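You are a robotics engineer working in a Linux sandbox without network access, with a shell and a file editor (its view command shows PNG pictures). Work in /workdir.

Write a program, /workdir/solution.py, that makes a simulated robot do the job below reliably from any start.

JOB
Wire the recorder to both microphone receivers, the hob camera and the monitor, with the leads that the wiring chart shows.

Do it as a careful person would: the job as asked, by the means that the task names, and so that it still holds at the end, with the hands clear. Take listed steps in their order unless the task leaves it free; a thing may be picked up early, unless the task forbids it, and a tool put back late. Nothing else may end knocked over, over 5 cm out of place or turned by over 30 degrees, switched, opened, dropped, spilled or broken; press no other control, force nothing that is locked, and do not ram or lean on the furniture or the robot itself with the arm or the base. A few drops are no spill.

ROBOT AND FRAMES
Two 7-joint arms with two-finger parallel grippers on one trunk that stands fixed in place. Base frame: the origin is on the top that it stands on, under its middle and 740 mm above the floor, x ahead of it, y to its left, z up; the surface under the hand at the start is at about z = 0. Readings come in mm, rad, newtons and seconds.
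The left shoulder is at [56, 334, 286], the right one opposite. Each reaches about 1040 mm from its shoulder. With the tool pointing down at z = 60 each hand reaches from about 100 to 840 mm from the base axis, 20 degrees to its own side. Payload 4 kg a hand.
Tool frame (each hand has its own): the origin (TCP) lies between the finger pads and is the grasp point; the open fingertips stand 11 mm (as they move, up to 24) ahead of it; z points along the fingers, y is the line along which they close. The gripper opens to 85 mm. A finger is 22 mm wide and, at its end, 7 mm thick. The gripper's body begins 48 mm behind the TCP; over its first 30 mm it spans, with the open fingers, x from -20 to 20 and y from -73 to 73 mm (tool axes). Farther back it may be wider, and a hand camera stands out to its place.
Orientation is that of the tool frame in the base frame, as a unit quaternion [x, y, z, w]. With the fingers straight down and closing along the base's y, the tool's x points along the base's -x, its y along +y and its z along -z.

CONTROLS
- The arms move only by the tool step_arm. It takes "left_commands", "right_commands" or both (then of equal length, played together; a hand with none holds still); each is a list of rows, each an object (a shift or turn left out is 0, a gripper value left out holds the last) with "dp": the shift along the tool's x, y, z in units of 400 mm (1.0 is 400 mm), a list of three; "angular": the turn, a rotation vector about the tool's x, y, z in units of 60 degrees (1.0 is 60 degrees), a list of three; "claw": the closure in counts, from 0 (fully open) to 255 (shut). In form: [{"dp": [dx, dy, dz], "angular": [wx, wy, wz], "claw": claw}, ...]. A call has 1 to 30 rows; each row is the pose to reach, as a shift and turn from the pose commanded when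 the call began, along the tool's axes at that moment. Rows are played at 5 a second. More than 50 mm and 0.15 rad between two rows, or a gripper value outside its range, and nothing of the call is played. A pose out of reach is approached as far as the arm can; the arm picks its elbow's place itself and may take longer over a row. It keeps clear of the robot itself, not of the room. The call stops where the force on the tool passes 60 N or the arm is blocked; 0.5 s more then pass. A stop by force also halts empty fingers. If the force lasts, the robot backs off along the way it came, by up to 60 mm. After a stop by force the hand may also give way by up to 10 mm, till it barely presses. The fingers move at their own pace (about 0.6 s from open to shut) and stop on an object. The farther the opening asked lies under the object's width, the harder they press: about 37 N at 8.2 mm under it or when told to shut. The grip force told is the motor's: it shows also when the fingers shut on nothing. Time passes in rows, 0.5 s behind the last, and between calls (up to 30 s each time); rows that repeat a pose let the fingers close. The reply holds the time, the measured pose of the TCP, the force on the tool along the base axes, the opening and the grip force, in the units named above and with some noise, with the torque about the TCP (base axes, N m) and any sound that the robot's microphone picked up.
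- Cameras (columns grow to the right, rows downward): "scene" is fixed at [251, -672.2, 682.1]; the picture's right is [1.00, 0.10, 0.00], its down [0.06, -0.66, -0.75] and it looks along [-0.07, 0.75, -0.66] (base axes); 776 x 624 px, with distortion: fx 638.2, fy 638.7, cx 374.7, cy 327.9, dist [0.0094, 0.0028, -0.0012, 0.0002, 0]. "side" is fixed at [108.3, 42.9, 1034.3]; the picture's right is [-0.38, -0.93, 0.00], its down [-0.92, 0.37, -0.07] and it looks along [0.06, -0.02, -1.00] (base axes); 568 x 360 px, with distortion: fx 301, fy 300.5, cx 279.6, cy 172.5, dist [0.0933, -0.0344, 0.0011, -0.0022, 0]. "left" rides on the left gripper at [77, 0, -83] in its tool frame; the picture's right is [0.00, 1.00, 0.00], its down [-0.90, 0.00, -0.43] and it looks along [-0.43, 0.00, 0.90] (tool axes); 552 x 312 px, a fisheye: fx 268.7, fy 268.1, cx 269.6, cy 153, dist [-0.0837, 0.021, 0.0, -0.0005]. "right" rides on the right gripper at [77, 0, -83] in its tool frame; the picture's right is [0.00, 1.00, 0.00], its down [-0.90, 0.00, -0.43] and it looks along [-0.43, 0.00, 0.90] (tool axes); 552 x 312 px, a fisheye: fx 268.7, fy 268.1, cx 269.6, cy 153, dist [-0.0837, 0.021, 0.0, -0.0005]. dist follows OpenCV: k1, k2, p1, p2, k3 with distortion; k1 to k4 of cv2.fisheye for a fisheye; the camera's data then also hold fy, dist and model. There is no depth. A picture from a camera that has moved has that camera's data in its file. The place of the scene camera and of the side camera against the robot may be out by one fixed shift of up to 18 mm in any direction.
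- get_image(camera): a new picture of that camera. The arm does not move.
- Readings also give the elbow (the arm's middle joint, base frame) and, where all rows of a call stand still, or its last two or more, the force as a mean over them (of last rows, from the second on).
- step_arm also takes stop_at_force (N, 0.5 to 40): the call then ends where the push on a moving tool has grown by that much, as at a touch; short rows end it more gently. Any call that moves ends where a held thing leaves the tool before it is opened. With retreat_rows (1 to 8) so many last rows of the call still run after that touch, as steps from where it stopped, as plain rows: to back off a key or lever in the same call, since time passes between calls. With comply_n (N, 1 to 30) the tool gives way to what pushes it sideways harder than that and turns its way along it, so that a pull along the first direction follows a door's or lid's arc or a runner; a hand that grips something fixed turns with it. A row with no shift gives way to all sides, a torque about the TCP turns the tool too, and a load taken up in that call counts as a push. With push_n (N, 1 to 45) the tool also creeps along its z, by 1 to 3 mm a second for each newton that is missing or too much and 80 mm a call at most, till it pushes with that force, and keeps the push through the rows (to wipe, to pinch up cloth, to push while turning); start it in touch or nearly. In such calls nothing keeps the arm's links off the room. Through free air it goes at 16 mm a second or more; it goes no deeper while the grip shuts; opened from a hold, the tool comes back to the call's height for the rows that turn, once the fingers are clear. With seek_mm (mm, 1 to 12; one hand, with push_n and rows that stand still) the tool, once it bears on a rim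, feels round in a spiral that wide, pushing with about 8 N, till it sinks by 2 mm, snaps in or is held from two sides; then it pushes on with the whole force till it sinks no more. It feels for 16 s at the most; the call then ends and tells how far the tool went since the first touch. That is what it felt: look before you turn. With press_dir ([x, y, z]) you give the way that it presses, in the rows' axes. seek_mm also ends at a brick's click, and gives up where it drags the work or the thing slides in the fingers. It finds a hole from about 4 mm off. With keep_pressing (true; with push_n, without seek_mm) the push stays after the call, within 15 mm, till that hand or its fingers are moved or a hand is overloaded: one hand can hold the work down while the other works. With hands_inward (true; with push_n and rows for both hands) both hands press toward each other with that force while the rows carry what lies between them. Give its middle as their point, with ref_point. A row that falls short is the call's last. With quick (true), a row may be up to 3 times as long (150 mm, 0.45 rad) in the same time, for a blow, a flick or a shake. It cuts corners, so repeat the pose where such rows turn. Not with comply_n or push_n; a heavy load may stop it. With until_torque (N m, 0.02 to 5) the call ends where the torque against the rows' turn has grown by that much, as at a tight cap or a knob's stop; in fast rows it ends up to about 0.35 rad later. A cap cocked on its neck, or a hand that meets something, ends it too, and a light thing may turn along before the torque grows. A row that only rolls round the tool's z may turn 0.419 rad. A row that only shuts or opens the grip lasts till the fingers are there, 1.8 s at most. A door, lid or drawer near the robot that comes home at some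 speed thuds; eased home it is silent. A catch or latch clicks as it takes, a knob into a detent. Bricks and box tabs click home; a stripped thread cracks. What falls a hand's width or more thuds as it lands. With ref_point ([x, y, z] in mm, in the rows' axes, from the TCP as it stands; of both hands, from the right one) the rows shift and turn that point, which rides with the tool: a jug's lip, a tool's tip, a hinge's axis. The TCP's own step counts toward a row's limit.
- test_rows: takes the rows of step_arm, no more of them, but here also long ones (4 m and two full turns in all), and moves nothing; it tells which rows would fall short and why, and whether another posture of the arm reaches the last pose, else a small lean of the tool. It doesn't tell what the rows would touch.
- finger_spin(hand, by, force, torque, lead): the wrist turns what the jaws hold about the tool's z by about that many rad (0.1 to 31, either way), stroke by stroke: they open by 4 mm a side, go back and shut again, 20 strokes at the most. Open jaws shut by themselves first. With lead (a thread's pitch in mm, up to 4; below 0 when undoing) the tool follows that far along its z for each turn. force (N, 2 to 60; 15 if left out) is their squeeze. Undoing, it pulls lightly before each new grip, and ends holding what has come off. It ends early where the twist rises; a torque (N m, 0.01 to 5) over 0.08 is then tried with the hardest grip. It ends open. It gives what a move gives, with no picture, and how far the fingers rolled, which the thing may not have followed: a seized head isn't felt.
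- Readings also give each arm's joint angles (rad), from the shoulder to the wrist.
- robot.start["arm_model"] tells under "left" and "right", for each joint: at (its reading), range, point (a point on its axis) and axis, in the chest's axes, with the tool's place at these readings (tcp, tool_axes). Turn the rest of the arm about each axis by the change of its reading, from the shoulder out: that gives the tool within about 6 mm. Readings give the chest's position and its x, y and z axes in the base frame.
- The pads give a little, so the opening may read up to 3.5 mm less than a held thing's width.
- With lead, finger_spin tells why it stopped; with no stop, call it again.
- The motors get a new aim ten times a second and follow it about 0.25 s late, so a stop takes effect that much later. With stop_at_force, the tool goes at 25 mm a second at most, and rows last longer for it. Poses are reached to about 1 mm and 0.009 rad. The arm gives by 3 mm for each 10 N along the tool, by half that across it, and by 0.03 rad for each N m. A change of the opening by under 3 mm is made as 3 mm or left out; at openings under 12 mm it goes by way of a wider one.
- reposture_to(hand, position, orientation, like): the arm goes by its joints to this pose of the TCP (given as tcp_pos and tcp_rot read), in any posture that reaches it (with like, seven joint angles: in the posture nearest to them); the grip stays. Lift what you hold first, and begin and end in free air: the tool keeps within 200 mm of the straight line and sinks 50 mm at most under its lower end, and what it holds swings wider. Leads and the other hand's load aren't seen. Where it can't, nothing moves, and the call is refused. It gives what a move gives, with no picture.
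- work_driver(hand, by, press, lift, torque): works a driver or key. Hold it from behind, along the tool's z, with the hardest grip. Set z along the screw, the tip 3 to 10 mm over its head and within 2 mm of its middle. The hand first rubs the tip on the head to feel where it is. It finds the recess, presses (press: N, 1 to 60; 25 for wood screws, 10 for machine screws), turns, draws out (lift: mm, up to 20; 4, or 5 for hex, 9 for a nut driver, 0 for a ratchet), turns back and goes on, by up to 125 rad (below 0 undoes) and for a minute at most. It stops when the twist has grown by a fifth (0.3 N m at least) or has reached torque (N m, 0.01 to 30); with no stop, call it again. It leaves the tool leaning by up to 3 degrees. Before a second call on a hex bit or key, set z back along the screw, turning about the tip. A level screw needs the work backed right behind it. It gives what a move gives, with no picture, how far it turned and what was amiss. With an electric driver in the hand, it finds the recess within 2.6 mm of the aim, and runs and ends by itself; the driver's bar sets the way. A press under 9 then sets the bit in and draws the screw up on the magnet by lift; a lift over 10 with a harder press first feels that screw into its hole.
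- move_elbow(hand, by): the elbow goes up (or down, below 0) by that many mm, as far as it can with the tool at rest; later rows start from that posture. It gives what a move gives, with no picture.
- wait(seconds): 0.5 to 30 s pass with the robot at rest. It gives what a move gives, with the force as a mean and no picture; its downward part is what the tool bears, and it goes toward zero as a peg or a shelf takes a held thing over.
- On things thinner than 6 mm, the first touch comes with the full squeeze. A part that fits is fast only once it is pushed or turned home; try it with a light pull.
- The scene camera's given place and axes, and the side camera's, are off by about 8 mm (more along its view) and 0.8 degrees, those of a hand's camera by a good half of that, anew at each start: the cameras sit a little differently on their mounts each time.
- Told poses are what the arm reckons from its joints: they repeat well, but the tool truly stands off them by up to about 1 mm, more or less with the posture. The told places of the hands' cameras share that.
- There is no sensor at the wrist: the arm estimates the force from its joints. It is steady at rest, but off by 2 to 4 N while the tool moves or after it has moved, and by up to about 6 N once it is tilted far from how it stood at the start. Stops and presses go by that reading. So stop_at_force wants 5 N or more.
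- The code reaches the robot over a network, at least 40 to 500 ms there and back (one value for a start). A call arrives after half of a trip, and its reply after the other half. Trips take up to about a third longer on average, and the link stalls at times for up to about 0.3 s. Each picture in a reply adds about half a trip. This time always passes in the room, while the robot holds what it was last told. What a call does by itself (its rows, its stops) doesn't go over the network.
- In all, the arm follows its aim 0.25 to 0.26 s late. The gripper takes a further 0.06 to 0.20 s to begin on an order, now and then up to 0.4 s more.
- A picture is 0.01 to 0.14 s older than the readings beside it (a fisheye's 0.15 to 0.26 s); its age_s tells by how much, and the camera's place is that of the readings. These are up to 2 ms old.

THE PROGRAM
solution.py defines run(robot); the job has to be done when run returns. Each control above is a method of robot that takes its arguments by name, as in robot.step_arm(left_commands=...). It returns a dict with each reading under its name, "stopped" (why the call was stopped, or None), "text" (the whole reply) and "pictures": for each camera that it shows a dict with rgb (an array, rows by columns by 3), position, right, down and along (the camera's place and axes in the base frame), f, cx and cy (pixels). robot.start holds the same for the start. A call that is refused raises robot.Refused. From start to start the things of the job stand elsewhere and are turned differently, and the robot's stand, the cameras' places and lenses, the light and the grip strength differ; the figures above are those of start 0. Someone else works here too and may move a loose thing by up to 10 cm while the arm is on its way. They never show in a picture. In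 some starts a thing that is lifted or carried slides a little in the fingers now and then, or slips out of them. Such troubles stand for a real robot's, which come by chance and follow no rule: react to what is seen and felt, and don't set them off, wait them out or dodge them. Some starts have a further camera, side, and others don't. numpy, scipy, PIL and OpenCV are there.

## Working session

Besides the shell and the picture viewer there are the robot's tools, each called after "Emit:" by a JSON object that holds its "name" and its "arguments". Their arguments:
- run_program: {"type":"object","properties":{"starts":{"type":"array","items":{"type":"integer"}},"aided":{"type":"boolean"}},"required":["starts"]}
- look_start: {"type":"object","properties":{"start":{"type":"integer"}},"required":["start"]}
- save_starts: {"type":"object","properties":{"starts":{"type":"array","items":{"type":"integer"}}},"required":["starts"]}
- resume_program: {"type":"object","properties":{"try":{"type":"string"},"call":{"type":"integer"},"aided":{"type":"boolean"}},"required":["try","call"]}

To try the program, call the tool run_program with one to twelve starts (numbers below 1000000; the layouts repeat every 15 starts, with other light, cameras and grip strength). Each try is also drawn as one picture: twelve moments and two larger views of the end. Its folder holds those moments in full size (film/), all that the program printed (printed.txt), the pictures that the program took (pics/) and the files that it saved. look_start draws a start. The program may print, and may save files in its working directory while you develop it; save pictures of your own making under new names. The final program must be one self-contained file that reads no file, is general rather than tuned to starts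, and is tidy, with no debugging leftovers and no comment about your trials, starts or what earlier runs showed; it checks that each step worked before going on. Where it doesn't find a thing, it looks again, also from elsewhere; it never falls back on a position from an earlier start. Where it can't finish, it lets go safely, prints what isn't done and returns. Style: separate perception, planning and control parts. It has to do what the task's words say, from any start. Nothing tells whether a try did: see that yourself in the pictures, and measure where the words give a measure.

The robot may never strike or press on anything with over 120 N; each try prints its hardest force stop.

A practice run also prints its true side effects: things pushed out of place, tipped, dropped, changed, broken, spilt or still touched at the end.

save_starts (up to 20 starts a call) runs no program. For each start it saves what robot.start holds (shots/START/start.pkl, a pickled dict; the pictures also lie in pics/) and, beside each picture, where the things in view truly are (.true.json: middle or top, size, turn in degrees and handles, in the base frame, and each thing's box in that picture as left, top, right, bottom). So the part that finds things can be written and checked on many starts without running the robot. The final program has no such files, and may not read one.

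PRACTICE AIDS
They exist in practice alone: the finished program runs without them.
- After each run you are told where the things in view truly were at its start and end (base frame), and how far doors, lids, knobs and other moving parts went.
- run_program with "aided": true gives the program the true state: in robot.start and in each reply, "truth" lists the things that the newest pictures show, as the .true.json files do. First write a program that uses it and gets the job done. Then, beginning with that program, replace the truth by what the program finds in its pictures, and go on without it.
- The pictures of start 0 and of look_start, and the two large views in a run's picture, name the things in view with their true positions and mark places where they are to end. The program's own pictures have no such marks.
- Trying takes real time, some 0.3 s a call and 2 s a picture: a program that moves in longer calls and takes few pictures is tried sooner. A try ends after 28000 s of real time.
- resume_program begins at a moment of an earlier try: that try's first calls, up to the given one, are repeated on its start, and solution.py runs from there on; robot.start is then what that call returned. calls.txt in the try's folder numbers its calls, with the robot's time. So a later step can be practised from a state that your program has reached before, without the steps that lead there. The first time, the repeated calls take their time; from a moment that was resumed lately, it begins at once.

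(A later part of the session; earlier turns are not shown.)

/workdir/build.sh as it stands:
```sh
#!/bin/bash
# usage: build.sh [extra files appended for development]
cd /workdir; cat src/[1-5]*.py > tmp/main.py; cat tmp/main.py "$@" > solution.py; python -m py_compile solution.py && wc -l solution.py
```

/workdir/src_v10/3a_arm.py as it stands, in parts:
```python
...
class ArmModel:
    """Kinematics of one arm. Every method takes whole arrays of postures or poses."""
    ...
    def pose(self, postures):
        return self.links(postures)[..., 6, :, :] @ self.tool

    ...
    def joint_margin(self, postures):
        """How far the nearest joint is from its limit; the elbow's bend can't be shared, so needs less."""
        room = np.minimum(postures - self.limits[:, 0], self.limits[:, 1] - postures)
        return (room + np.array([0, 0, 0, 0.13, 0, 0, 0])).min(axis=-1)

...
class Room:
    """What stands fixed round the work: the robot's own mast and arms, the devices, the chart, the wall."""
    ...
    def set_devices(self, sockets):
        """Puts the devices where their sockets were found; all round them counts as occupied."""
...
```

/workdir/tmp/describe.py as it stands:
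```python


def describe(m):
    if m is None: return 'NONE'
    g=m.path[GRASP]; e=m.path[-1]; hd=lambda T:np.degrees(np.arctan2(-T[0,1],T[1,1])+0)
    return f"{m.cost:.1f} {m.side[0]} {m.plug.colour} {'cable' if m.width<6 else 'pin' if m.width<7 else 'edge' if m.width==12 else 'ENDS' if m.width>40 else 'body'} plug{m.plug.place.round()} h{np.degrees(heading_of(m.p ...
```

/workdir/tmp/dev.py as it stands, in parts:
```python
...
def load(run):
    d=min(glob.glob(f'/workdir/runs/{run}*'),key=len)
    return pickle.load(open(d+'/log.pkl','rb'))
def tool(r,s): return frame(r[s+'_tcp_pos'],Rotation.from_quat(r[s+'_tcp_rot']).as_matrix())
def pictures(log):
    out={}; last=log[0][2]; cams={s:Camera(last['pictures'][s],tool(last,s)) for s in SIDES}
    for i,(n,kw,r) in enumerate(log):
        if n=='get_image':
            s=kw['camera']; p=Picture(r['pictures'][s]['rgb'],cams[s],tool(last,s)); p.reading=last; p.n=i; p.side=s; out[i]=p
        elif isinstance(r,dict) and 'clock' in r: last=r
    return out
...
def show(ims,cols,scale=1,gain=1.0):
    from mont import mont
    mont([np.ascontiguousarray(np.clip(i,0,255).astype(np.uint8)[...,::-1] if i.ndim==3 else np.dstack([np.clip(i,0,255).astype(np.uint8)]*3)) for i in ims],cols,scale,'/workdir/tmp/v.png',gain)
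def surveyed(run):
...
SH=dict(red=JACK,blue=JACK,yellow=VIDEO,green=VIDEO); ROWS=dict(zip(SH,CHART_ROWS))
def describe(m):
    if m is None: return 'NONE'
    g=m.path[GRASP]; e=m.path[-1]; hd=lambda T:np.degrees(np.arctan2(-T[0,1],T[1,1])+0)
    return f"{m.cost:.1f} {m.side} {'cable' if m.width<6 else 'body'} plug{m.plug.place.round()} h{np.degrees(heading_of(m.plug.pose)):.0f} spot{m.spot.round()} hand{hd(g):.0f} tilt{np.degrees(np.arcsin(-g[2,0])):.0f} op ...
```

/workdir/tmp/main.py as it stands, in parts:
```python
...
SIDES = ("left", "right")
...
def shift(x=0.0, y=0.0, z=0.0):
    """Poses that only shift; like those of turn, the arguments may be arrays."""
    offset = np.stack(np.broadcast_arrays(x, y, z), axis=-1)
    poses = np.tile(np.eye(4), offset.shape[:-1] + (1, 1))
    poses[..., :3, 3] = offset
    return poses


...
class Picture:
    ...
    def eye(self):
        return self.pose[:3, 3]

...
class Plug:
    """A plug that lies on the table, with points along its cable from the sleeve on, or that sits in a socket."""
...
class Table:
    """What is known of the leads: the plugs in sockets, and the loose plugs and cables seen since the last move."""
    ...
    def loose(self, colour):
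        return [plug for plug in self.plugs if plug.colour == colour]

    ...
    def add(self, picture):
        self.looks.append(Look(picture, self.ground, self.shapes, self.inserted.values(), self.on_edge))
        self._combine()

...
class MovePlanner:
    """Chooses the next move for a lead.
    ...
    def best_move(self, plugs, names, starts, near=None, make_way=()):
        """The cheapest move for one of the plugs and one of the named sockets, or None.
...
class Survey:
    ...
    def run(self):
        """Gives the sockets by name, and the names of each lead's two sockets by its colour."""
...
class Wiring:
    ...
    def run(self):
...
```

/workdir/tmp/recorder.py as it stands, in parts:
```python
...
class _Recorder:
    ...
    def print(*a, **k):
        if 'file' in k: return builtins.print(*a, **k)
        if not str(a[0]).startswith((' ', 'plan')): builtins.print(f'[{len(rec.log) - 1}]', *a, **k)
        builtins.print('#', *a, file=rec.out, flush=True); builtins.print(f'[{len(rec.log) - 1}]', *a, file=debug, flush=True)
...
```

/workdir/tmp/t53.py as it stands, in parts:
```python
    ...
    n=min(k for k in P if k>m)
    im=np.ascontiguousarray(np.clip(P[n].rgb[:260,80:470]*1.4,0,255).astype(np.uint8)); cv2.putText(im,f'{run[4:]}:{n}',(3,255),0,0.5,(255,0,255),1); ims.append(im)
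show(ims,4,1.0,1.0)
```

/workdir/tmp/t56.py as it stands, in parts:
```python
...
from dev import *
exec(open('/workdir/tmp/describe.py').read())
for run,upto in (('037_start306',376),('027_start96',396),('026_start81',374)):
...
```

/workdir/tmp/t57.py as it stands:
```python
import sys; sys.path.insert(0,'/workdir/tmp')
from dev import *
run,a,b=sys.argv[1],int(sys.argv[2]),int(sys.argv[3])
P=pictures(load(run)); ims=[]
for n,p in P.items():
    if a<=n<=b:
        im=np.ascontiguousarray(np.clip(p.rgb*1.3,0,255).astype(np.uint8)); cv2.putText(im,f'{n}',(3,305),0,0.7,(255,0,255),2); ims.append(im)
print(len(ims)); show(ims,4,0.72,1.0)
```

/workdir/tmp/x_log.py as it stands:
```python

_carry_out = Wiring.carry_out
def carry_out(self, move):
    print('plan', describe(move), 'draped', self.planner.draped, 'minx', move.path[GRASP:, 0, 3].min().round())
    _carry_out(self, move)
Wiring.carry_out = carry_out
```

View /workdir/tmp/v2.png

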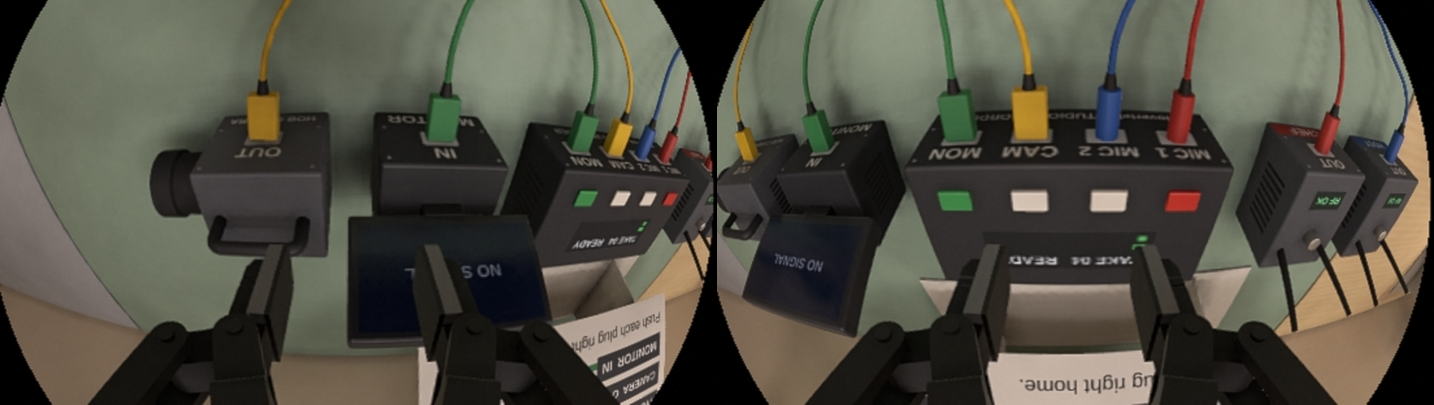

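```bash
cd /workdir && sed -n '/^229 /,/^252 /p' runs/044_start462/trace.txt | cut -c1-230; sed -n '/^222 /,/^292 /p' runs/044_start72/trace.txt | grep -v repost | cut -c1-200 | head -42; cat > tmp/t58.py <<'E'
import sys; sys.path.insert(0,'/workdir/tmp')
from dev import *
P=pictures(load('044_start462')); ims=[]
for n,p in P.items():
    if 229<=n<=262 or n>515 and n<530:
        im=np.ascontiguousarray(np.clip(p.rgb*1.3,0,255).astype(np.uint8)); cv2.putText(im,f'{n}',(3,305),0,0.7,(255,0,255),2); ims.append(im)
show(ims[:6],3,0.95,1.0)
E
python tmp/t58.py; ./build.sh tmp/describe.py tmp/x_log.py tmp/recorder.py
```

```text
229 get_im l        
# plan 7.0 l yellow body plug[ 220. -180.] h112 spot[ 219. -178.] hand142 tilt5 open52 -> CAMERA h0 draped set() minx 221.0
230 step_a l 460.0 cpu1.3  [223.4, -177.7, 120.7] [-0.1, 0.8, -1.5] 52.4  
231 test_r l       {'every row is in reach': ''} every row is in reach
232 step_a l 462.0   [220.8, -179.2, 41.0] [-0.7, -0.2, 0.0] 52.4  
233 step_a l 463.8  {'stop_at_force': 6} [221.0, -179.5, 21.7] [-1.2, 1.9, 1.9] 52.4  
234 step_a l 464.9   [221.1, -179.4, 23.8] [-0.5, 1.3, -2.0] 52.4  
235 step_a l 466.4   [221.0, -180.0, 25.2] [-1.8, 1.0, 2.1] 21.1  
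236 step_a l 474.8  {'stop_at_force': 11} [273.6, -294.3, 85.7] [-0.6, -0.2, -0.8] 21.1  
237 step_a l 477.3  {'stop_at_force': 11} [280.2, -308.4, 62.2] [-0.6, -0.4, 0.3] 20.7  
238 wait r 478.4   [180.0, -659.7, 399.8] [1.4, 0.8, -0.2] 45.2  
239 get_im l        
240 step_a l 481.1  {'stop_at_force': 7} [302.1, -310.0, 61.3] [0.8, -1.6, -1.9] 20.7 {'stopped in row 8 (left hand)': 'the force on the tool changed by as much as was asked; the commanded pose now lies on the '} 
241 step_a l 491.3  {'push_n': 30, 'seek_mm': 5} [307.0, -310.4, 61.3] [-0.9, 0.8, -1.3] 20.7 {'the left tool went since the first touch': '[4.9, -0.5, -0.1]', 'heard': 'snap', 'stopped in row 10 (left hand)': 'it sank and bears a
242 step_a l 492.8   [306.9, -310.4, 61.2] [-0.8, 1.0, -0.9] 33.3  
243 step_a l 493.8   [306.8, -311.3, 89.2] [-0.5, 1.7, -0.2] 32.6  
244 step_a l 496.5  {'stop_at_force': 11} [292.2, -311.3, 126.0] [0.8, 0.8, 0.1] 32.6  
245 step_a l 497.9   [291.8, -311.2, 125.0] [0.4, 0.4, 0.1] 85.3  
246 step_a l 499.4   [291.8, -311.2, 125.0] [0.3, 0.4, -0.1] 45.2  
247 step_a l 502.9  {'stop_at_force': 11} [291.9, -311.2, 180.1] [-0.1, 0.8, -0.6] 45.2  
248 repost l 504.9   [298.9, -308.8, 181.8] [0.7, 0.4, -0.6] 45.2  
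249 wait r 506.0   [180.4, -659.7, 399.9] [1.7, 0.6, -0.8] 45.2  
250 get_im l        
251 repost l 507.9   [300.0, -314.6, 181.3] [-0.1, 1.2, -1.3] 45.2  
252 wait r 509.1   [180.3, -659.7, 399.9] [1.7, 0.6, -0.8] 45.2  
222 get_im l        
# plan 7.0 l yellow body plug[ 223. -178.] h112 spot[ 222. -176.] hand142 tilt5 open52 -> CAMERA h0 draped set() minx 223.0
223 step_a l 443.4 cpu1.4  [223.8, -174.5, 120.9] [-1.3, 0.6, 0.9] 52.0  
224 test_r l       {'every row is in reach': ''} every row is in reach
225 step_a l 445.5   [222.9, -176.7, 40.9] [0.7, 0.0, 1.0] 52.0  
226 step_a l 447.4  {'stop_at_force': 6} [223.6, -177.7, 21.1] [-0.2, -0.3, 3.7] 52.0  
227 step_a l 448.5   [223.6, -177.1, 24.1] [-0.4, 0.5, 1.1] 52.0  
228 step_a l 450.0   [223.7, -177.3, 24.6] [-0.6, 0.8, 2.0] 20.8  
229 step_a l 458.5  {'stop_at_force': 11} [274.7, -295.0, 86.0] [1.1, 0.1, 0.2] 21.1  
230 step_a l 461.0  {'stop_at_force': 11} [281.2, -309.6, 61.7] [0.7, 0.1, 1.4] 21.1  
231 wait r 462.2   [179.4, -660.0, 400.3] [1.0, -1.6, -0.1] 45.1  
232 get_im l        
233 step_a l 464.6  {'stop_at_force': 7} [299.0, -309.8, 60.3] [-1.0, 0.1, -1.2] 21.1 {'stopped in row 7 (left hand)': 'the force on the tool changed by as much as was asked; the commanded pose now li
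234 step_a l 472.6  {'push_n': 30, 'seek_mm': 5} [307.4, -309.5, 60.4] [-2.3, 1.4, -1.4] 21.1 {'the left tool went since the first touch': '[6.1, 0.4, 0.1]', 'heard': 'snap', 'stopped in row 10 (left 
235 step_a l 473.9   [307.5, -309.5, 60.5] [-0.6, 1.1, -0.8] 32.8  
236 step_a l 475.0   [307.5, -308.9, 89.0] [0.3, -0.2, -0.9] 32.8  
237 step_a l 477.7  {'stop_at_force': 11} [292.4, -310.4, 124.2] [0.8, 0.1, -1.0] 32.8  
238 step_a l 479.4   [292.6, -310.3, 124.1] [0.8, 0.0, -1.0] 85.1  
239 step_a l 481.0   [292.5, -310.3, 124.1] [0.8, 0.1, -1.0] 45.1  
240 step_a l 484.4  {'stop_at_force': 11} [291.9, -309.9, 180.4] [-0.6, -0.8, -1.2] 45.1  
242 wait r 487.7   [179.4, -660.1, 400.3] [0.9, -1.7, 0.1] 45.1  
243 get_im l        
245 wait r 490.7   [179.4, -660.1, 400.2] [0.9, -1.7, 0.0] 45.1  
246 get_im l        
255 wait r 511.2   [211.5, -282.9, 302.8] [0.4, -1.5, 1.0] 45.1  
256 get_im r        
259 wait r 518.2   [158.4, -83.1, 302.5] [-0.3, -2.6, -0.6] 45.1  
260 get_im r        
# plan 1.8 l yellow body plug[ 300. -310.] h0 spot[ 296. -310.] hand0 tilt5 open34 -> CAMERA h0 draped set() minx 275.0
267 step_a l 536.6   [290.1, -310.0, 157.9] [0.8, 1.2, 0.6] 33.9  
268 test_r l       {'every row is in reach': ''} every row is in reach
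269 step_a l 538.7   [293.9, -310.1, 77.9] [0.8, 1.1, 0.1] 33.9  
270 step_a l 540.6  {'stop_at_force': 6} [294.6, -309.7, 56.7] [-0.5, 0.2, 1.8] 33.9  
271 step_a l 541.7   [294.8, -310.0, 62.9] [-0.9, 0.4, -1.7] 33.9  
272 step_a l 543.2   [294.9, -309.6, 62.8] [-1.1, 1.4, -1.5] 21.1  
273 step_a l 544.9  {'stop_at_force': 25} [274.3, -310.6, 63.0] [0.8, 0.1, -0.3] 21.1 {'heard': 'pop'} 
274 wait r 546.0   [179.5, -660.1, 400.4] [-1.7, -0.1, -1.3] 45.1  
275 get_im l        
276 step_a l 548.2  {'stop_at_force': 7} [288.6, -309.7, 63.1] [-1.4, 0.9, -0.5] 21.1 {'stopped in row 6 (left hand)': 'the force on the tool changed by as much as was asked; the commanded pose now li
277 step_a l 552.4  {'push_n': 30, 'seek_mm': 5} [296.6, -309.3, 63.7] [-1.3, 1.5, -1.0] 20.8 {'the left tool went since the first touch': '[8.4, 0.9, 0.9]', 'heard': 'snap', 'stopped in row 10 (left 
278 step_a l 553.9   [296.6, -309.3, 63.6] [-0.4, 0.5, -0.5] 32.8  
279 step_a l 555.0   [296.5, -309.1, 91.3] [0.7, 0.9, 1.6] 32.8  
2402 solution.py
```

View /workdir/tmp/v.png

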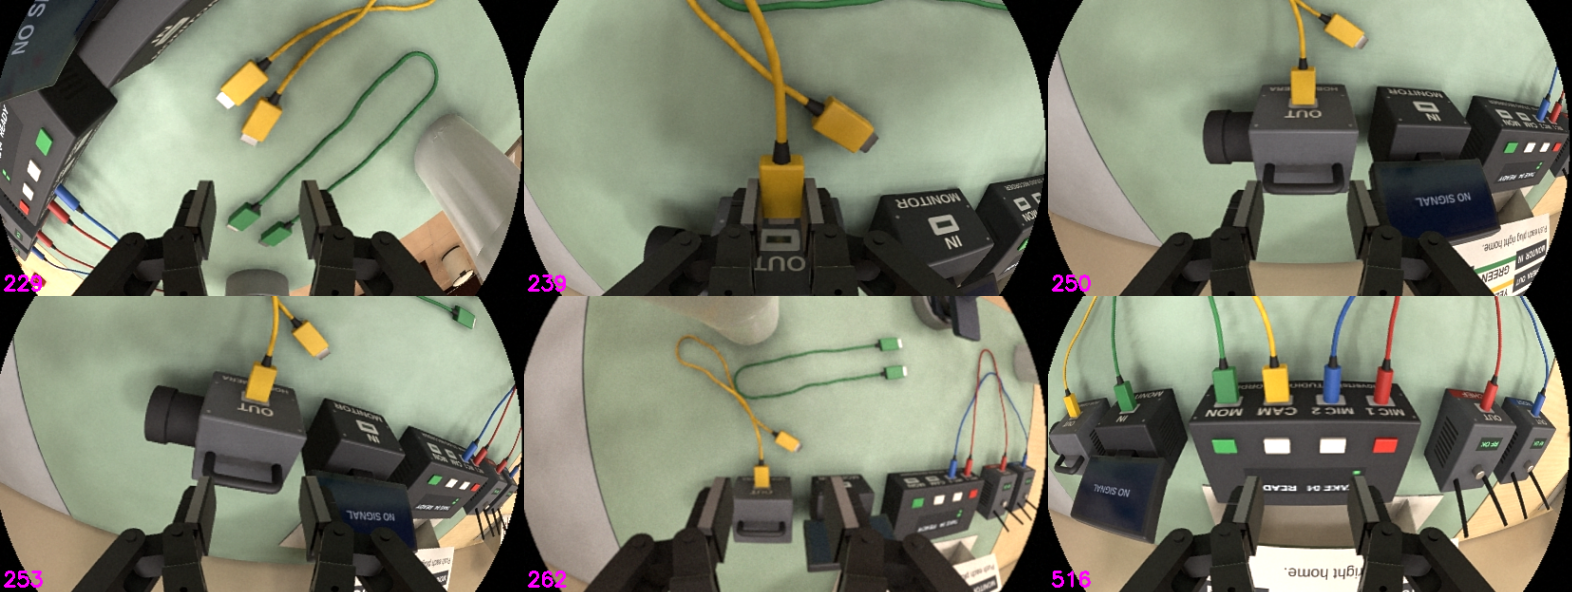

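Emit:
{"name": "run_program", "arguments": {"starts": [623,488,639]}}

```text
start 623: the program ran to its end; ended at 1047 s after 537 calls; force stops 0; side effects: none; picture: runs/047_start623/film.png
truly, at the start (base frame, mm): blue lead middle [154.0, 580.0, 7.0]; blue jack plug middle [237.0, 446.0, 7.0], turned 33.0 degrees; blue jack plug middle [194.0, 435.0, 8.0], turned 12.0 degrees; red lead middle [120.0, 591.0, 4.0]; red jack plug middle [143.0, 438.0, 7.0], turned -178.0 degrees; red jack plug middle [94.0, 433.0, 7.0], turned -178.0 degrees; yellow lead middle [276.0, 44.0, 3.0]; yellow video plug middle [256.0, 193.0, 6.0], turned 27.0 degrees; yellow video plug middle [213.0, 171.0, 6.0], turned 27.0 degrees; green lead middle [112.0, 178.0, 3.0]; green video plug middle [211.0, 287.0, 6.0], turned -33.0 degrees; green video plug middle [171.0, 313.0, 6.0], turned -33.0 degrees; wiring chart middle [604.0, 220.0, 178.0], turned -96.0 degrees
truly, at the end (base frame, mm): blue lead middle [208.0, 492.0, 27.0]; blue jack plug middle [313.0, 645.0, 42.0], turned 90.0 degrees; blue jack plug middle [313.0, 339.0, 42.0], turned 90.0 degrees; red lead middle [162.0, 460.0, 22.0]; red jack plug middle [313.0, 525.0, 42.0], turned -90.0 degrees; red jack plug middle [313.0, 387.0, 42.0], turned -90.0 degrees; yellow lead middle [181.0, 147.0, 21.0]; yellow video plug middle [302.0, -10.0, 42.0], turned -91.0 degrees; yellow video plug middle [302.0, 291.0, 42.0], turned -90.0 degrees; green lead middle [162.0, 168.0, 19.0]; green video plug middle [302.0, 115.0, 41.0], turned -90.0 degrees; green video plug middle [302.0, 243.0, 43.0], turned -90.0 degrees
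[127] The blue lead: reposture_to was refused: it found no way there; nothing moved.
[129] The blue lead: reposture_to was refused: it found no way there; nothing moved.
[169] The blue lead: reposture_to was refused: it found no way there; nothing moved.
[172] The blue lead: reposture_to was refused: it found no way there; nothing moved.
[229] No look with the right hand: reposture_to was refused: it found no way there; nothing moved.
[537] All four leads are plugged in at both ends.

start 488: the program ran to its end; ended at 962 s after 482 calls; force stops 0; side effects: none; picture: runs/047_start488/film.png
truly, at the start (base frame, mm): blue lead middle [154.0, 580.0, 7.0]; blue jack plug middle [237.0, 446.0, 7.0], turned 33.0 degrees; blue jack plug middle [194.0, 435.0, 8.0], turned 12.0 degrees; red lead middle [120.0, 591.0, 4.0]; red jack plug middle [143.0, 438.0, 7.0], turned -178.0 degrees; red jack plug middle [94.0, 433.0, 7.0], turned -178.0 degrees; yellow lead middle [276.0, 44.0, 3.0]; yellow video plug middle [256.0, 193.0, 6.0], turned 27.0 degrees; yellow video plug middle [213.0, 171.0, 6.0], turned 27.0 degrees; green lead middle [112.0, 178.0, 3.0]; green video plug middle [211.0, 287.0, 6.0], turned -33.0 degrees; green video plug middle [171.0, 313.0, 6.0], turned -33.0 degrees; wiring chart middle [604.0, 220.0, 178.0], turned -96.0 degrees
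truly, at the end (base frame, mm): blue lead middle [200.0, 492.0, 31.0]; blue jack plug middle [313.0, 645.0, 42.0], turned 90.0 degrees; blue jack plug middle [313.0, 339.0, 42.0], turned 90.0 degrees; red lead middle [161.0, 459.0, 21.0]; red jack plug middle [313.0, 525.0, 42.0], turned -90.0 degrees; red jack plug middle [313.0, 387.0, 42.0], turned -90.0 degrees; yellow lead middle [181.0, 146.0, 21.0]; yellow video plug middle [302.0, -10.0, 42.0], turned -90.0 degrees; yellow video plug middle [302.0, 291.0, 42.0], turned -90.0 degrees; green lead middle [162.0, 167.0, 19.0]; green video plug middle [302.0, 115.0, 42.0], turned -90.0 degrees; green video plug middle [302.0, 243.0, 42.0], turned -90.0 degrees
[482] All four leads are plugged in at both ends.

start 639: the program ran to its end; ended at 1491 s after 744 calls; force stops 0; side effects: none; picture: runs/047_start639/film.png
truly, at the start (base frame, mm): blue lead middle [292.0, 335.0, 3.0]; blue jack plug middle [271.0, 176.0, 8.0], turned 149.0 degrees; blue jack plug middle [229.0, 201.0, 8.0], turned 149.0 degrees; red lead middle [23.0, 187.0, 3.0]; red jack plug middle [138.0, 79.0, 8.0], turned -142.0 degrees; red jack plug middle [100.0, 49.0, 8.0], turned -142.0 degrees; yellow lead middle [274.0, -301.0, 3.0]; yellow video plug middle [307.0, -157.0, 6.0], turned -4.0 degrees; yellow video plug middle [259.0, -154.0, 6.0], turned -4.0 degrees; green lead middle [224.0, -174.0, 3.0]; green video plug middle [225.0, -23.0, 6.0], turned 25.0 degrees; green video plug middle [181.0, -44.0, 6.0], turned 25.0 degrees; wiring chart middle [622.0, 41.0, 178.0], turned -87.0 degrees
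truly, at the end (base frame, mm): blue lead middle [257.0, 146.0, 39.0]; blue jack plug middle [313.0, 345.0, 42.0], turned -89.0 degrees; blue jack plug middle [313.0, 39.0, 42.0], turned -90.0 degrees; red lead middle [162.0, 158.0, 19.0]; red jack plug middle [313.0, 225.0, 42.0], turned -90.0 degrees; red jack plug middle [313.0, 87.0, 42.0], turned -90.0 degrees; yellow lead middle [179.0, -161.0, 25.0]; yellow video plug middle [302.0, -310.0, 42.0], turned -90.0 degrees; yellow video plug middle [302.0, -9.0, 42.0], turned -90.0 degrees; green lead middle [172.0, -127.0, 19.0]; green video plug middle [302.0, -57.0, 42.0], turned -90.0 degrees; green video plug middle [302.0, -185.0, 42.0], turned -90.0 degrees; press handle middle [380.0, 710.0, 12.0], turned -90.0 degrees; press spindle middle [380.0, 870.0, 56.0], turned -90.0 degrees
[434] The green lead: the fingers hold 6.3 mm instead of 4.6 mm.
[697] The yellow lead: the plug did not go home.
[744] All four leads are plugged in at both ends.
```

```bash
cd /workdir && cut -c1-170 runs/047_start639/debug.txt | sed 's/ spot\[[^]]*\]//; s/ open[0-9]*//; s/draped set() //' | tail -16; cat > tmp/t59.py <<'E'
import sys; sys.path.insert(0,'/workdir/tmp')
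from dev import *
log=load('047_start623'); start=log[0][2]; last=start
room=Room({s:ArmModel(start,s) for s in SIDES})
for i,(n,kw,r) in enumerate(log):
    if isinstance(r,str):
        s=kw['hand']; q=np.array(last[s+'_joint angles']); l=np.array(kw['like'])
        print(i,s,'from',q,np.round(last[s+'_tcp_pos']),'\n     to  ',l,np.round(kw['position']),'z',Rotation.from_quat(kw['orientation']).as_matrix()[:,2], 'margin',room.arms[s].joint_margin(l[None]).round(2))
    elif 'clock' in r: last=r
print(np.array([j['range'] for j in start['arm_model']['left']['joints']]).T if 'joints' in start['arm_model']['left'] else start['arm_model']['left'].keys())
E
python tmp/t59.py; sed -n '/^class Router/,$p' src/3a_arm.py
```

```text
[210] plan 0.5 r red body plug[170.  43.] h-75 hand-75 tilt10 -> MIC 1 h-0 minx 168.0
[246] plan 9.7 l yellow ENDS plug[ 309. -157.] h86 hand-12 tilt12 -> [ 142. -129.] h-12 minx 142.0
[279] plan 1.1 l yellow body plug[ 165. -136.] h99 hand99 tilt5 -> CAMERA h-0 minx 166.0
[311] plan 9.1 l yellow body plug[ 257. -226.] h67 hand67 tilt15 -> CAM h-0 minx 254.0
[342] plan 8.3 l green cable plug[226. -25.] h116 hand101 tilt0 -> [ 128. -140.] h101 minx 128.0
[391] plan 9.2 l green ENDS plug[  87. -106.] h115 hand17 tilt12 -> [ 181. -121.] h-3 minx 68.0
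[422] plan 7.9 r yellow cable plug[272. -33.] h71 hand61 tilt0 -> [141.   1.] h61 minx 141.0
[434] The green lead: the fingers hold 6.3 mm instead of 4.6 mm.
[445] plan 7.8 r yellow cable plug[277. -34.] h62 hand60 tilt-10 -> [132. -13.] h60 minx 132.0
[476] plan 0.5 l green body plug[ 198. -112.] h86 hand86 tilt10 -> MONITOR h-0 minx 198.0
[508] plan 3.0 l green body plug[113. -88.] h125 hand140 tilt10 -> MON h-0 minx 121.0
[612] plan 1.0 l yellow body plug[ 299. -309.] h-0 hand-0 tilt5 -> CAMERA h-0 minx 274.0
[670] plan 1.6 r yellow body plug[218.  53.] h63 hand63 tilt10 -> CAM h-0 minx 213.0
[697] The yellow lead: the plug did not go home.
[708] plan 0.6 r yellow body plug[225.  -8.] h37 hand37 tilt5 -> CAM h-0 minx 221.0
[744] All four leads are plugged in at both ends.
123 right from [ 0.96  0.64  0.51  0.98 -0.05  1.25  0.82] [599.  37. 339.] 
     to   [ 1.32  1.09 -0.    0.7  -0.19  1.05  0.59] [197. 432. 120.] z [-0.09  0.33 -0.94] margin [0.79]
127 right from [ 1.27  0.93  0.13  0.78 -0.21  1.09  0.62] [293. 388. 205.] 
     to   [ 1.32  1.09 -0.    0.7  -0.19  1.05  0.59] [197. 432. 120.] z [-0.09  0.33 -0.94] margin [0.79]
128 right from [ 1.27  0.93  0.13  0.78 -0.21  1.09  0.62] [293. 388. 205.] 
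     to   [ 1.32  1.09 -0.    0.7  -0.19  1.05  0.59] [197. 432. 120.] z [-0.09  0.33 -0.94] margin [0.79]
129 right from [ 1.27  0.93  0.13  0.78 -0.21  1.09  0.62] [293. 388. 205.] 
     to   [ 1.32  1.09 -0.    0.7  -0.19  1.05  0.59] [197. 432. 120.] z [-0.09  0.33 -0.94] margin [0.79]
167 right from [ 0.84  0.58 -0.07  0.89  0.2   1.23  0.62] [526. 160. 392.] 
     to   [ 1.3   1.02 -0.    0.8  -0.1   1.17  0.57] [222. 362. 121.] z [-0.05  0.17 -0.98] margin [0.87]
169 right from [ 1.06  0.8  -0.05  0.85  0.07  1.2   0.59] [395. 290. 258.] 
     to   [ 1.3   1.02 -0.    0.8  -0.1   1.17  0.57] [222. 362. 121.] z [-0.05  0.17 -0.98] margin [0.87]
170 right from [ 1.06  0.8  -0.05  0.85  0.07  1.2   0.59] [395. 290. 258.] 
     to   [ 1.32  1.12 -0.    0.58  0.    1.44  0.52] [228. 340. 120.] z [ 0.  0. -1.] margin [0.6]
172 right from [ 1.18  0.96 -0.07  0.72  0.07  1.32  0.54] [316. 324. 189.] 
     to   [ 1.32  1.12 -0.    0.58  0.    1.44  0.52] [228. 340. 120.] z [ 0.  0. -1.] margin [0.6]
227 right from [ 1.01  0.92 -0.46  0.92  0.28  1.14  1.81] [286. 328. 181.] 
     to   [ 1.31  1.12 -0.    0.52  0.26  1.44  1.81] [318. 339. 148.] z [ 0.26  0.   -0.97] margin [0.61]
229 right from [ 1.16  1.02 -0.23  0.71  0.26  1.29  1.81] [313. 331. 153.] 
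     to   [ 1.31  1.12 -0.    0.52  0.26  1.44  1.81] [318. 339. 148.] z [ 0.26  0.   -0.97] margin [0.61]
dict_keys(['at', 'range', 'point', 'axis', 'slides', 'tcp', 'tool_axes'])
class Router:
    """Finds postures for the empty hand and ways between them, well above the things on the table."""
    FLOOR = 62
    CLEARANCE = 12

    def __init__(self, room):
        self.room = room
        self.random = np.random.default_rng(0)

    def clearance(self, side, postures, others):
        hand = hand_balls(self.room.arms[side].pose(postures), TRAVEL_OPENING)
        return np.minimum.reduce([gap(self.room.fixed() + others, hand, HAND_RADII),
                                  (hand[..., 2] - HAND_RADII).min(axis=-1) - self.FLOOR + self.CLEARANCE,
                                  self.room.link_gap(side, postures, others)])

    def best_posture(self, side, now, poses, costs, others):
        """The cheapest free posture for any of the poses, with its cost; the way there counts too."""
        arm = self.room.arms[side]
        reachable = arm.in_reach(poses)
        index, swivel, postures = arm.postures_for(poses[reachable])
        costs = costs[reachable][index] + 0.5 * np.abs(swivel) + travel_cost(now, postures)
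        for chunk in np.array_split(np.argsort(costs), len(costs) // 100 + 1):
            free = chunk[self.clearance(side, postures[chunk], others) > 2 * self.CLEARANCE]
            if len(free):
                return costs[free[0]], postures[free[0]]
        return np.inf, None

    def route(self, side, start, goal, others):
        """Postures to pass through, on straight lines in joint space, ending with the goal."""
        limits = self.room.arms[side].limits
        at_ends = self.clearance(side, np.array([start, goal]), others)

        def is_free(first, second):
            way = np.linspace(first, second, int(np.abs(second - first).max() / 0.03) + 2)
            from_ends = np.abs(way[:, None] - [start, goal]).max(axis=2)
            needed = np.minimum((at_ends - 1 + 20 * from_ends).min(axis=1), 2 * self.CLEARANCE)
            return (self.clearance(side, way, others) > needed).all()

        if is_free(start, goal):
            return [goal]
        for spread in (0.25, 0.5, 0.9, 1.4):
            nodes = start + self.random.uniform(-0.2, 1.2, (400, 1)).clip(0, 1) * (goal - start)
            nodes = np.clip(nodes + self.random.normal(0, spread, nodes.shape), limits[:, 0] + 0.1, limits[:, 1] - 0.1)
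            nodes = np.vstack([start, goal, nodes[self.clearance(side, nodes, others) > 3 * self.CLEARANCE][:120]])
            way = self._search(nodes, is_free)
            if way:
                return way
        raise Setback(f"no free way for the {side} arm")

    @staticmethod
    def _search(nodes, is_free):
        """The shortest free way from node 0 to node 1; an edge is checked only once it is on a shortest way."""
        lengths = np.linalg.norm(nodes[:, None] - nodes, axis=2) ** 1.3 + 0.6
        checked = set()
        for _ in range(250):
            previous = csgraph.dijkstra(lengths, indices=0, return_predecessors=True)[1]
            way = [1]
            while way[0] > 0:
                way.insert(0, previous[way[0]])
            if way[0] < 0:
                return None
            for edge in zip(way, way[1:]):
                if edge not in checked and not is_free(*nodes[list(edge)]):
                    lengths[edge] = lengths[edge[::-1]] = np.inf
                    break
                checked.add(edge)
            else:
                return list(nodes[way[1:]])
        return None


def travel_cost(now, postures):
    return 0.25 * np.abs(postures - now).max(axis=-1) + 0.05 * np.abs(postures - now).sum(axis=-1)
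```

```bash
cd /workdir && sed -n '/^311 /,/^418 /p' runs/047_start639/trace.txt | grep -v "repost\|wait\|test_r" | sed "s/'stopped in row/\n   'stop/" | grep -v "^   'stop" | cut -c1-150 | head -64; grep -n "pop\|snap" runs/047_start639/trace.txt | cut -c1-30,100-190 | head -20; python tmp/t57.py 047_start639 311 422
```

```text
311 get_im l        
# plan 9.1 l yellow body plug[ 257. -226.] h67 spot[ 256. -228.] hand67 tilt15 open34 -> CAM h-0 draped set() minx 254.0
312 step_a l 626.1 cpu1.7  [246.8, -249.9, 119.9] [0.6, 1.0, 0.2] 34.3  
314 step_a l 628.1   [253.5, -233.2, 42.2] [-1.1, 1.2, -0.6] 34.3  
315 step_a l 630.2  {'stop_at_force': 6} [253.9, -233.7, 26.7] [-0.6, 1.0, 2.9] 34.3 {
316 step_a l 631.2   [252.7, -233.6, 27.6] [-0.9, 0.2, -0.8] 34.3  
317 step_a l 632.9   [254.2, -234.1, 29.2] [0.8, 0.9, 3.1] 21.1  
318 step_a l 646.3  {'stop_at_force': 11} [270.1, -8.5, 65.0] [-0.7, 1.4, 1.0] 21.1  
320 get_im l        
321 step_a l 649.9  {'stop_at_force': 7} [292.4, -8.6, 65.1] [0.1, -0.4, -1.4] 21.1 {
322 step_a l 658.7  {'push_n': 30, 'seek_mm': 5} [301.6, -9.1, 65.3] [-0.7, 0.2, -1.4] 21.1 {'the left tool went since the first touch': '[7.2, -0.2, 
323 step_a l 660.0   [301.6, -9.1, 65.3] [-0.2, 0.6, -0.6] 32.7  
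324 step_a l 661.0   [301.1, -9.8, 93.2] [1.2, 1.5, -0.5] 32.7  
325 step_a l 663.5  {'stop_at_force': 11} [287.1, -9.3, 124.4] [0.2, 0.4, 0.3] 32.7  
326 step_a l 664.9   [287.0, -9.2, 124.4] [0.1, 0.6, 0.3] 85.1  
327 step_a l 666.4   [287.0, -9.2, 124.4] [0.3, 0.5, 0.3] 45.2  
328 step_a l 669.8  {'stop_at_force': 11} [286.4, -9.9, 180.8] [-0.2, 0.5, -0.9] 45.2  
331 get_im l        
334 get_im l        
337 get_im l        
342 get_im l        
# plan 8.3 l green cable plug[226. -25.] h116 spot[245. -73.] hand101 tilt0 open20 -> [ 128. -140.] h101 draped set() minx 128.0
343 step_a l 694.6 cpu0.8  [247.7, -87.0, 120.8] [0.3, 1.6, 0.1] 19.1  
345 step_a l 696.9   [245.2, -73.2, 40.0] [-0.5, 3.0, -0.3] 19.1  
346 step_a l 698.9  {'stop_at_force': 6} [245.1, -72.9, 24.4] [0.3, 2.6, 1.6] 19.1 {
347 step_a l 700.1   [245.3, -72.6, 25.6] [0.0, 2.0, -0.2] 19.1  
348 step_a l 701.4   [245.3, -72.7, 25.7] [0.0, 1.8, -0.3] 3.6  
349 step_a l 708.3  {'stop_at_force': 11} [128.0, -140.2, 41.8] [1.2, 1.4, -0.2] 3.6  
350 step_a l 709.8  {'stop_at_force': 7} [127.0, -140.5, 28.6] [-1.5, 1.1, 1.6] 3.6  
351 step_a l 711.2   [127.1, -140.5, 28.7] [-0.8, 1.2, 1.5] 35.6  
352 step_a l 712.3   [127.5, -140.0, 56.8] [1.0, 1.5, -2.2] 35.6  
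353 step_a l 716.5  {'stop_at_force': 11} [127.9, -141.5, 124.5] [1.7, 3.1, -2.0] 35.6  
354 step_a l 718.2   [128.1, -141.9, 124.4] [2.6, -0.9, -2.0] 84.5 {'heard': 'pop'} 
355 step_a l 719.6   [127.4, -141.0, 124.6] [-0.4, 1.2, 0.6] 45.5  
356 step_a l 723.1  {'stop_at_force': 11} [127.4, -140.3, 180.1] [0.3, 1.6, 0.6] 45.5  
362 get_im l        
367 get_im l        
373 get_im l        
377 get_im l        
381 get_im l        
385 get_im l        
391 get_im l        
# plan 9.2 l green ENDS plug[  87. -106.] h115 spot[  72. -106.] hand17 tilt12 open55 -> [ 181. -121.] h-3 draped set() minx 68.0
392 step_a l 791.9 cpu2.8  [58.6, -110.1, 121.0] [1.1, 0.4, 0.2] 55.4  
394 step_a l 793.8   [67.1, -106.7, 42.0] [1.3, 1.5, 1.2] 55.4  
395 step_a l 795.7  {'stop_at_force': 6} [68.3, -108.0, 21.8] [1.2, 0.9, 3.1] 55.4  
396 step_a l 796.8   [67.2, -107.1, 25.5] [1.2, 1.4, 0.4] 55.4  
397 step_a l 798.8   [66.8, -109.1, 29.6] [-0.7, -0.8, 6.7] 34.6  
398 step_a l 805.4  {'stop_at_force': 11} [181.9, -118.6, 54.6] [0.6, 1.2, -0.3] 34.6  
399 step_a l 806.5  {'stop_at_force': 11} [179.9, -120.6, 59.4] [-0.2, 1.6, -1.2] 34.6  
400 step_a l 808.8  {'stop_at_force': 7} [181.3, -120.1, 29.9] [-0.5, 1.2, -0.9] 34.6  
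401 step_a l 810.0   [181.3, -120.1, 30.0] [-0.3, 1.0, -0.7] 56.4  
402 step_a l 811.2   [180.8, -120.3, 58.1] [1.8, 1.7, 0.5] 56.4  
403 step_a l 815.2  {'stop_at_force': 11} [180.8, -120.7, 125.3] [-0.1, 1.1, -0.3] 56.4  
404 step_a l 816.7   [180.8, -120.7, 125.2] [-0.1, 1.2, -0.2] 85.1  
405 step_a l 818.1   [180.8, -120.7, 125.2] [-0.1, 1.1, -0.1] 45.2  
406 step_a l 821.6  {'stop_at_force': 11} [181.4, -119.8, 179.9] [0.4, -0.9, -0.3] 45.2  
414 get_im r        
418 get_im r        
89:88 step_a r 167.9  {'stop_a'snap'} 
135:133 step_a r 268.5  {'stop'snap', 'stopped in row 20 (right hand)': 'the force on the tool changed by as much as was 
166:163 step_a r 329.1  {'stop: 'snap'} 
226:221 step_a r 438.4  {'pushhe right tool went since the first touch': '[20.0, 0.1, -1.4]', 'heard': 'snap', 'stopped i
297:290 step_a l 588.0  {'push'the left tool went since the first touch': '[7.1, -0.7, 0.0]', 'heard': 'snap', 'stopped i
330:322 step_a l 658.7  {'pushhe left tool went since the first touch': '[7.2, -0.2, 0.2]', 'heard': 'snap', 'stopped in 
363:354 step_a l 718.2   [128.
501:487 step_a l 982.1  {'push'the left tool went since the first touch': '[6.8, -0.5, 0.0]', 'heard': 'snap', 'stopped i
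535:520 step_a l 1045.7  {'pus'the left tool went since the first touch': '[6.8, -0.2, 0.2]', 'heard': 'snap', 'stopped i
635:619 step_a l 1225.4  {'sto: 'pop'} 
639:623 step_a l 1239.3  {'pus'the left tool went since the first touch': '[5.8, -0.6, 0.6]', 'heard': 'snap', 'stopped i
738:719 step_a r 1449.3  {'pusthe right tool went since the first touch': '[7.1, 0.6, 0.0]', 'heard': 'snap', 'stopped in
16
```

View /workdir/tmp/v.png

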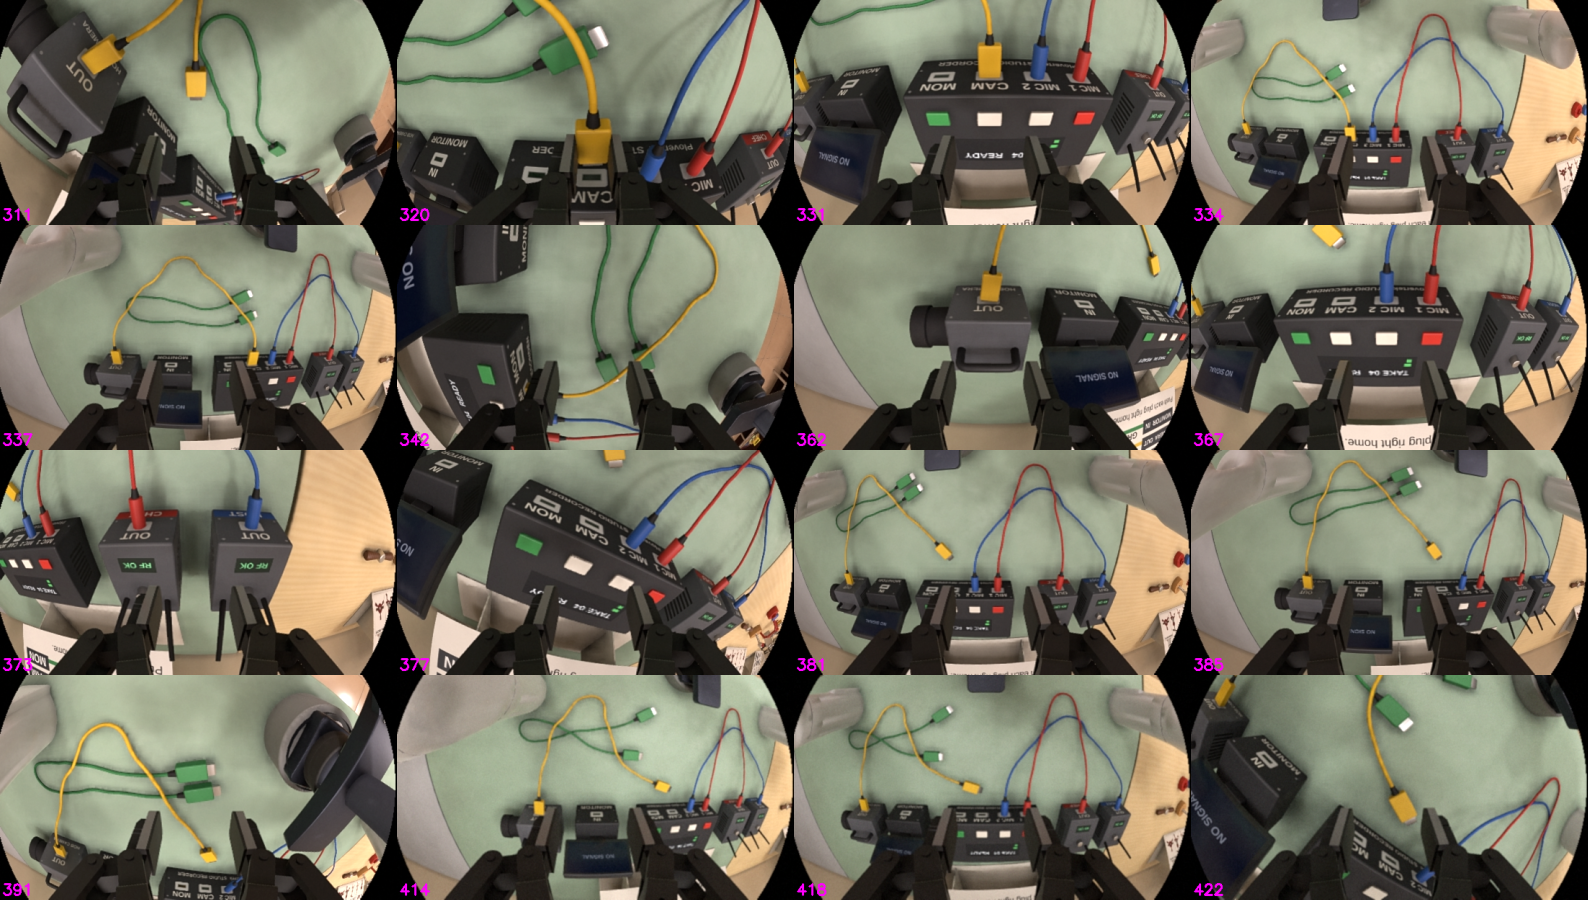

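```bash
cd /workdir; sed -n '/^class Room/,/^class Router/p' src/3a_arm.py | head -30; cat > tmp/t60.py <<'E'
import sys; sys.path.insert(0,'/workdir/tmp')
from dev import *
import re
from multiprocessing import Pool
exec(open('/workdir/tmp/describe.py').read())
def one(run):
    out=[]
    log=load(run); start=log[0][2]; P,N=surveyed(run)
    room=Room({s:ArmModel(start,s) for s in SIDES}); room.set_devices(N)
    lines=[l for l in open(f'/workdir/runs/{run}/debug.txt') if '] plan' in l]
    done=[]; prev=0
    for l in lines:
        n=int(re.match(r'\[(\d+)',l)[1]); colour=l.split()[4]; kind=l.split()[5]
        if kind=='cable':
            T=Table(N,SH)
            for name in done:
                c=[c for c in ROWS if name in ROWS[c]][0]
                T.inserted[name]=Plug(c,SH[c],N[name].pose@shift(-17),socket=name)
            L=[p for p in P if prev<p.n<n and p.eye[2]>350 and abs(p.tool[2,2])>.9]
            if L:
                for p in L: T.add(p)
                r=L[-1].reading; starts={s:(np.array(r[s+'_joint angles']),0) for s in SIDES}
                pl=MovePlanner(room,T,N)
                out.append(f'{run[4:]}:{n} '+re.sub(r' open\d+| tilt-?\d+| hand-?\d+','',describe(pl.best_move(T.loose(colour),[x for x in ROWS[colour] if x not in done],starts))))
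        m=re.search(r'-> ([A-Z][A-Z 0-9]*?) h',l)
        if m and m[1] not in done: done.append(m[1])
        prev=n
    return out
runs=sorted(os.path.basename(d) for d in glob.glob('/workdir/runs/04[47]_*')+glob.glob('/workdir/runs/02[5-9]_*') if os.path.exists(d+'/debug.txt') and ' cable ' in open(d+'/debug.txt').read())
def safe(r):
    try: return one(r)
    except Exception as e: return [f'{r} ERR {e!r}']
with Pool(6) as p:
    for o in p.map(safe,runs):
        for l in o: print(l)
E
nproc; time OMP_NUM_THREADS=1 timeout 550 python tmp/t60.py > tmp/t60_before.txt; wc -l tmp/t60_before.txt
```

```text
class Room:
    """What stands fixed round the work: the robot's own mast and arms, the devices, the chart, the wall."""
    BEHIND = ((140, 200), (210, 370), (390, 2000))      # from how far behind the sockets all is occupied, and how high
    CEILING = [block(0, 0, 2000, 2000, 2000, bottom=1000)]
    MAST = [block(0, 0, 47, radius=52), block(-23, 0, 115, 93, 30, bottom=86)] + [
        block(-0.2 * max(top - 150, 0), 0, top, radius=32 if top > 100 else 22, bottom=top - 100)
        for top in range(100, 1101, 100)]

    def __init__(self, arms):
        self.arms = arms
        self.devices = [block_at(shift(np.mean(SEARCH_RANGE)), depth, 900, 2000, top)
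                        for depth, top in ((-30, 180), *self.BEHIND)]
        self.margins = []

    def set_devices(self, sockets):
        """Puts the devices where their sockets were found; all round them counts as occupied."""
        poses = {name: socket.pose for name, socket in sockets.items()}
        poses["recorder"] = blend(poses["MIC 1"], poses["MON"], 0.5)
        self.devices = [block_at(poses[name], *box) for name, boxes in DEVICE_BOXES.items() for box in boxes]
        self.devices += [block_at(poses["recorder"], depth, 900, 2000, top) for depth, top in self.BEHIND]
        sideways = [socket.pose[1, 3] for socket in sockets.values()]
        self.margins = [block(0, y, 130, 2000, 1000) for y in (max(sideways) + 1230, min(sideways) - 1230)]

    @staticmethod
    def column(arm):
        x, y, _ = arm.base
        return [block(x, y, 220, radius=50), block(x, y, 350, radius=62, bottom=220)]

    def parked(self, side):
        """The upper arm stands upright over its column while an arm is parked."""
2
45 tmp/t60_before.txt
real	2m4.834s
user	3m50.816s
sys	0m4.860s
```

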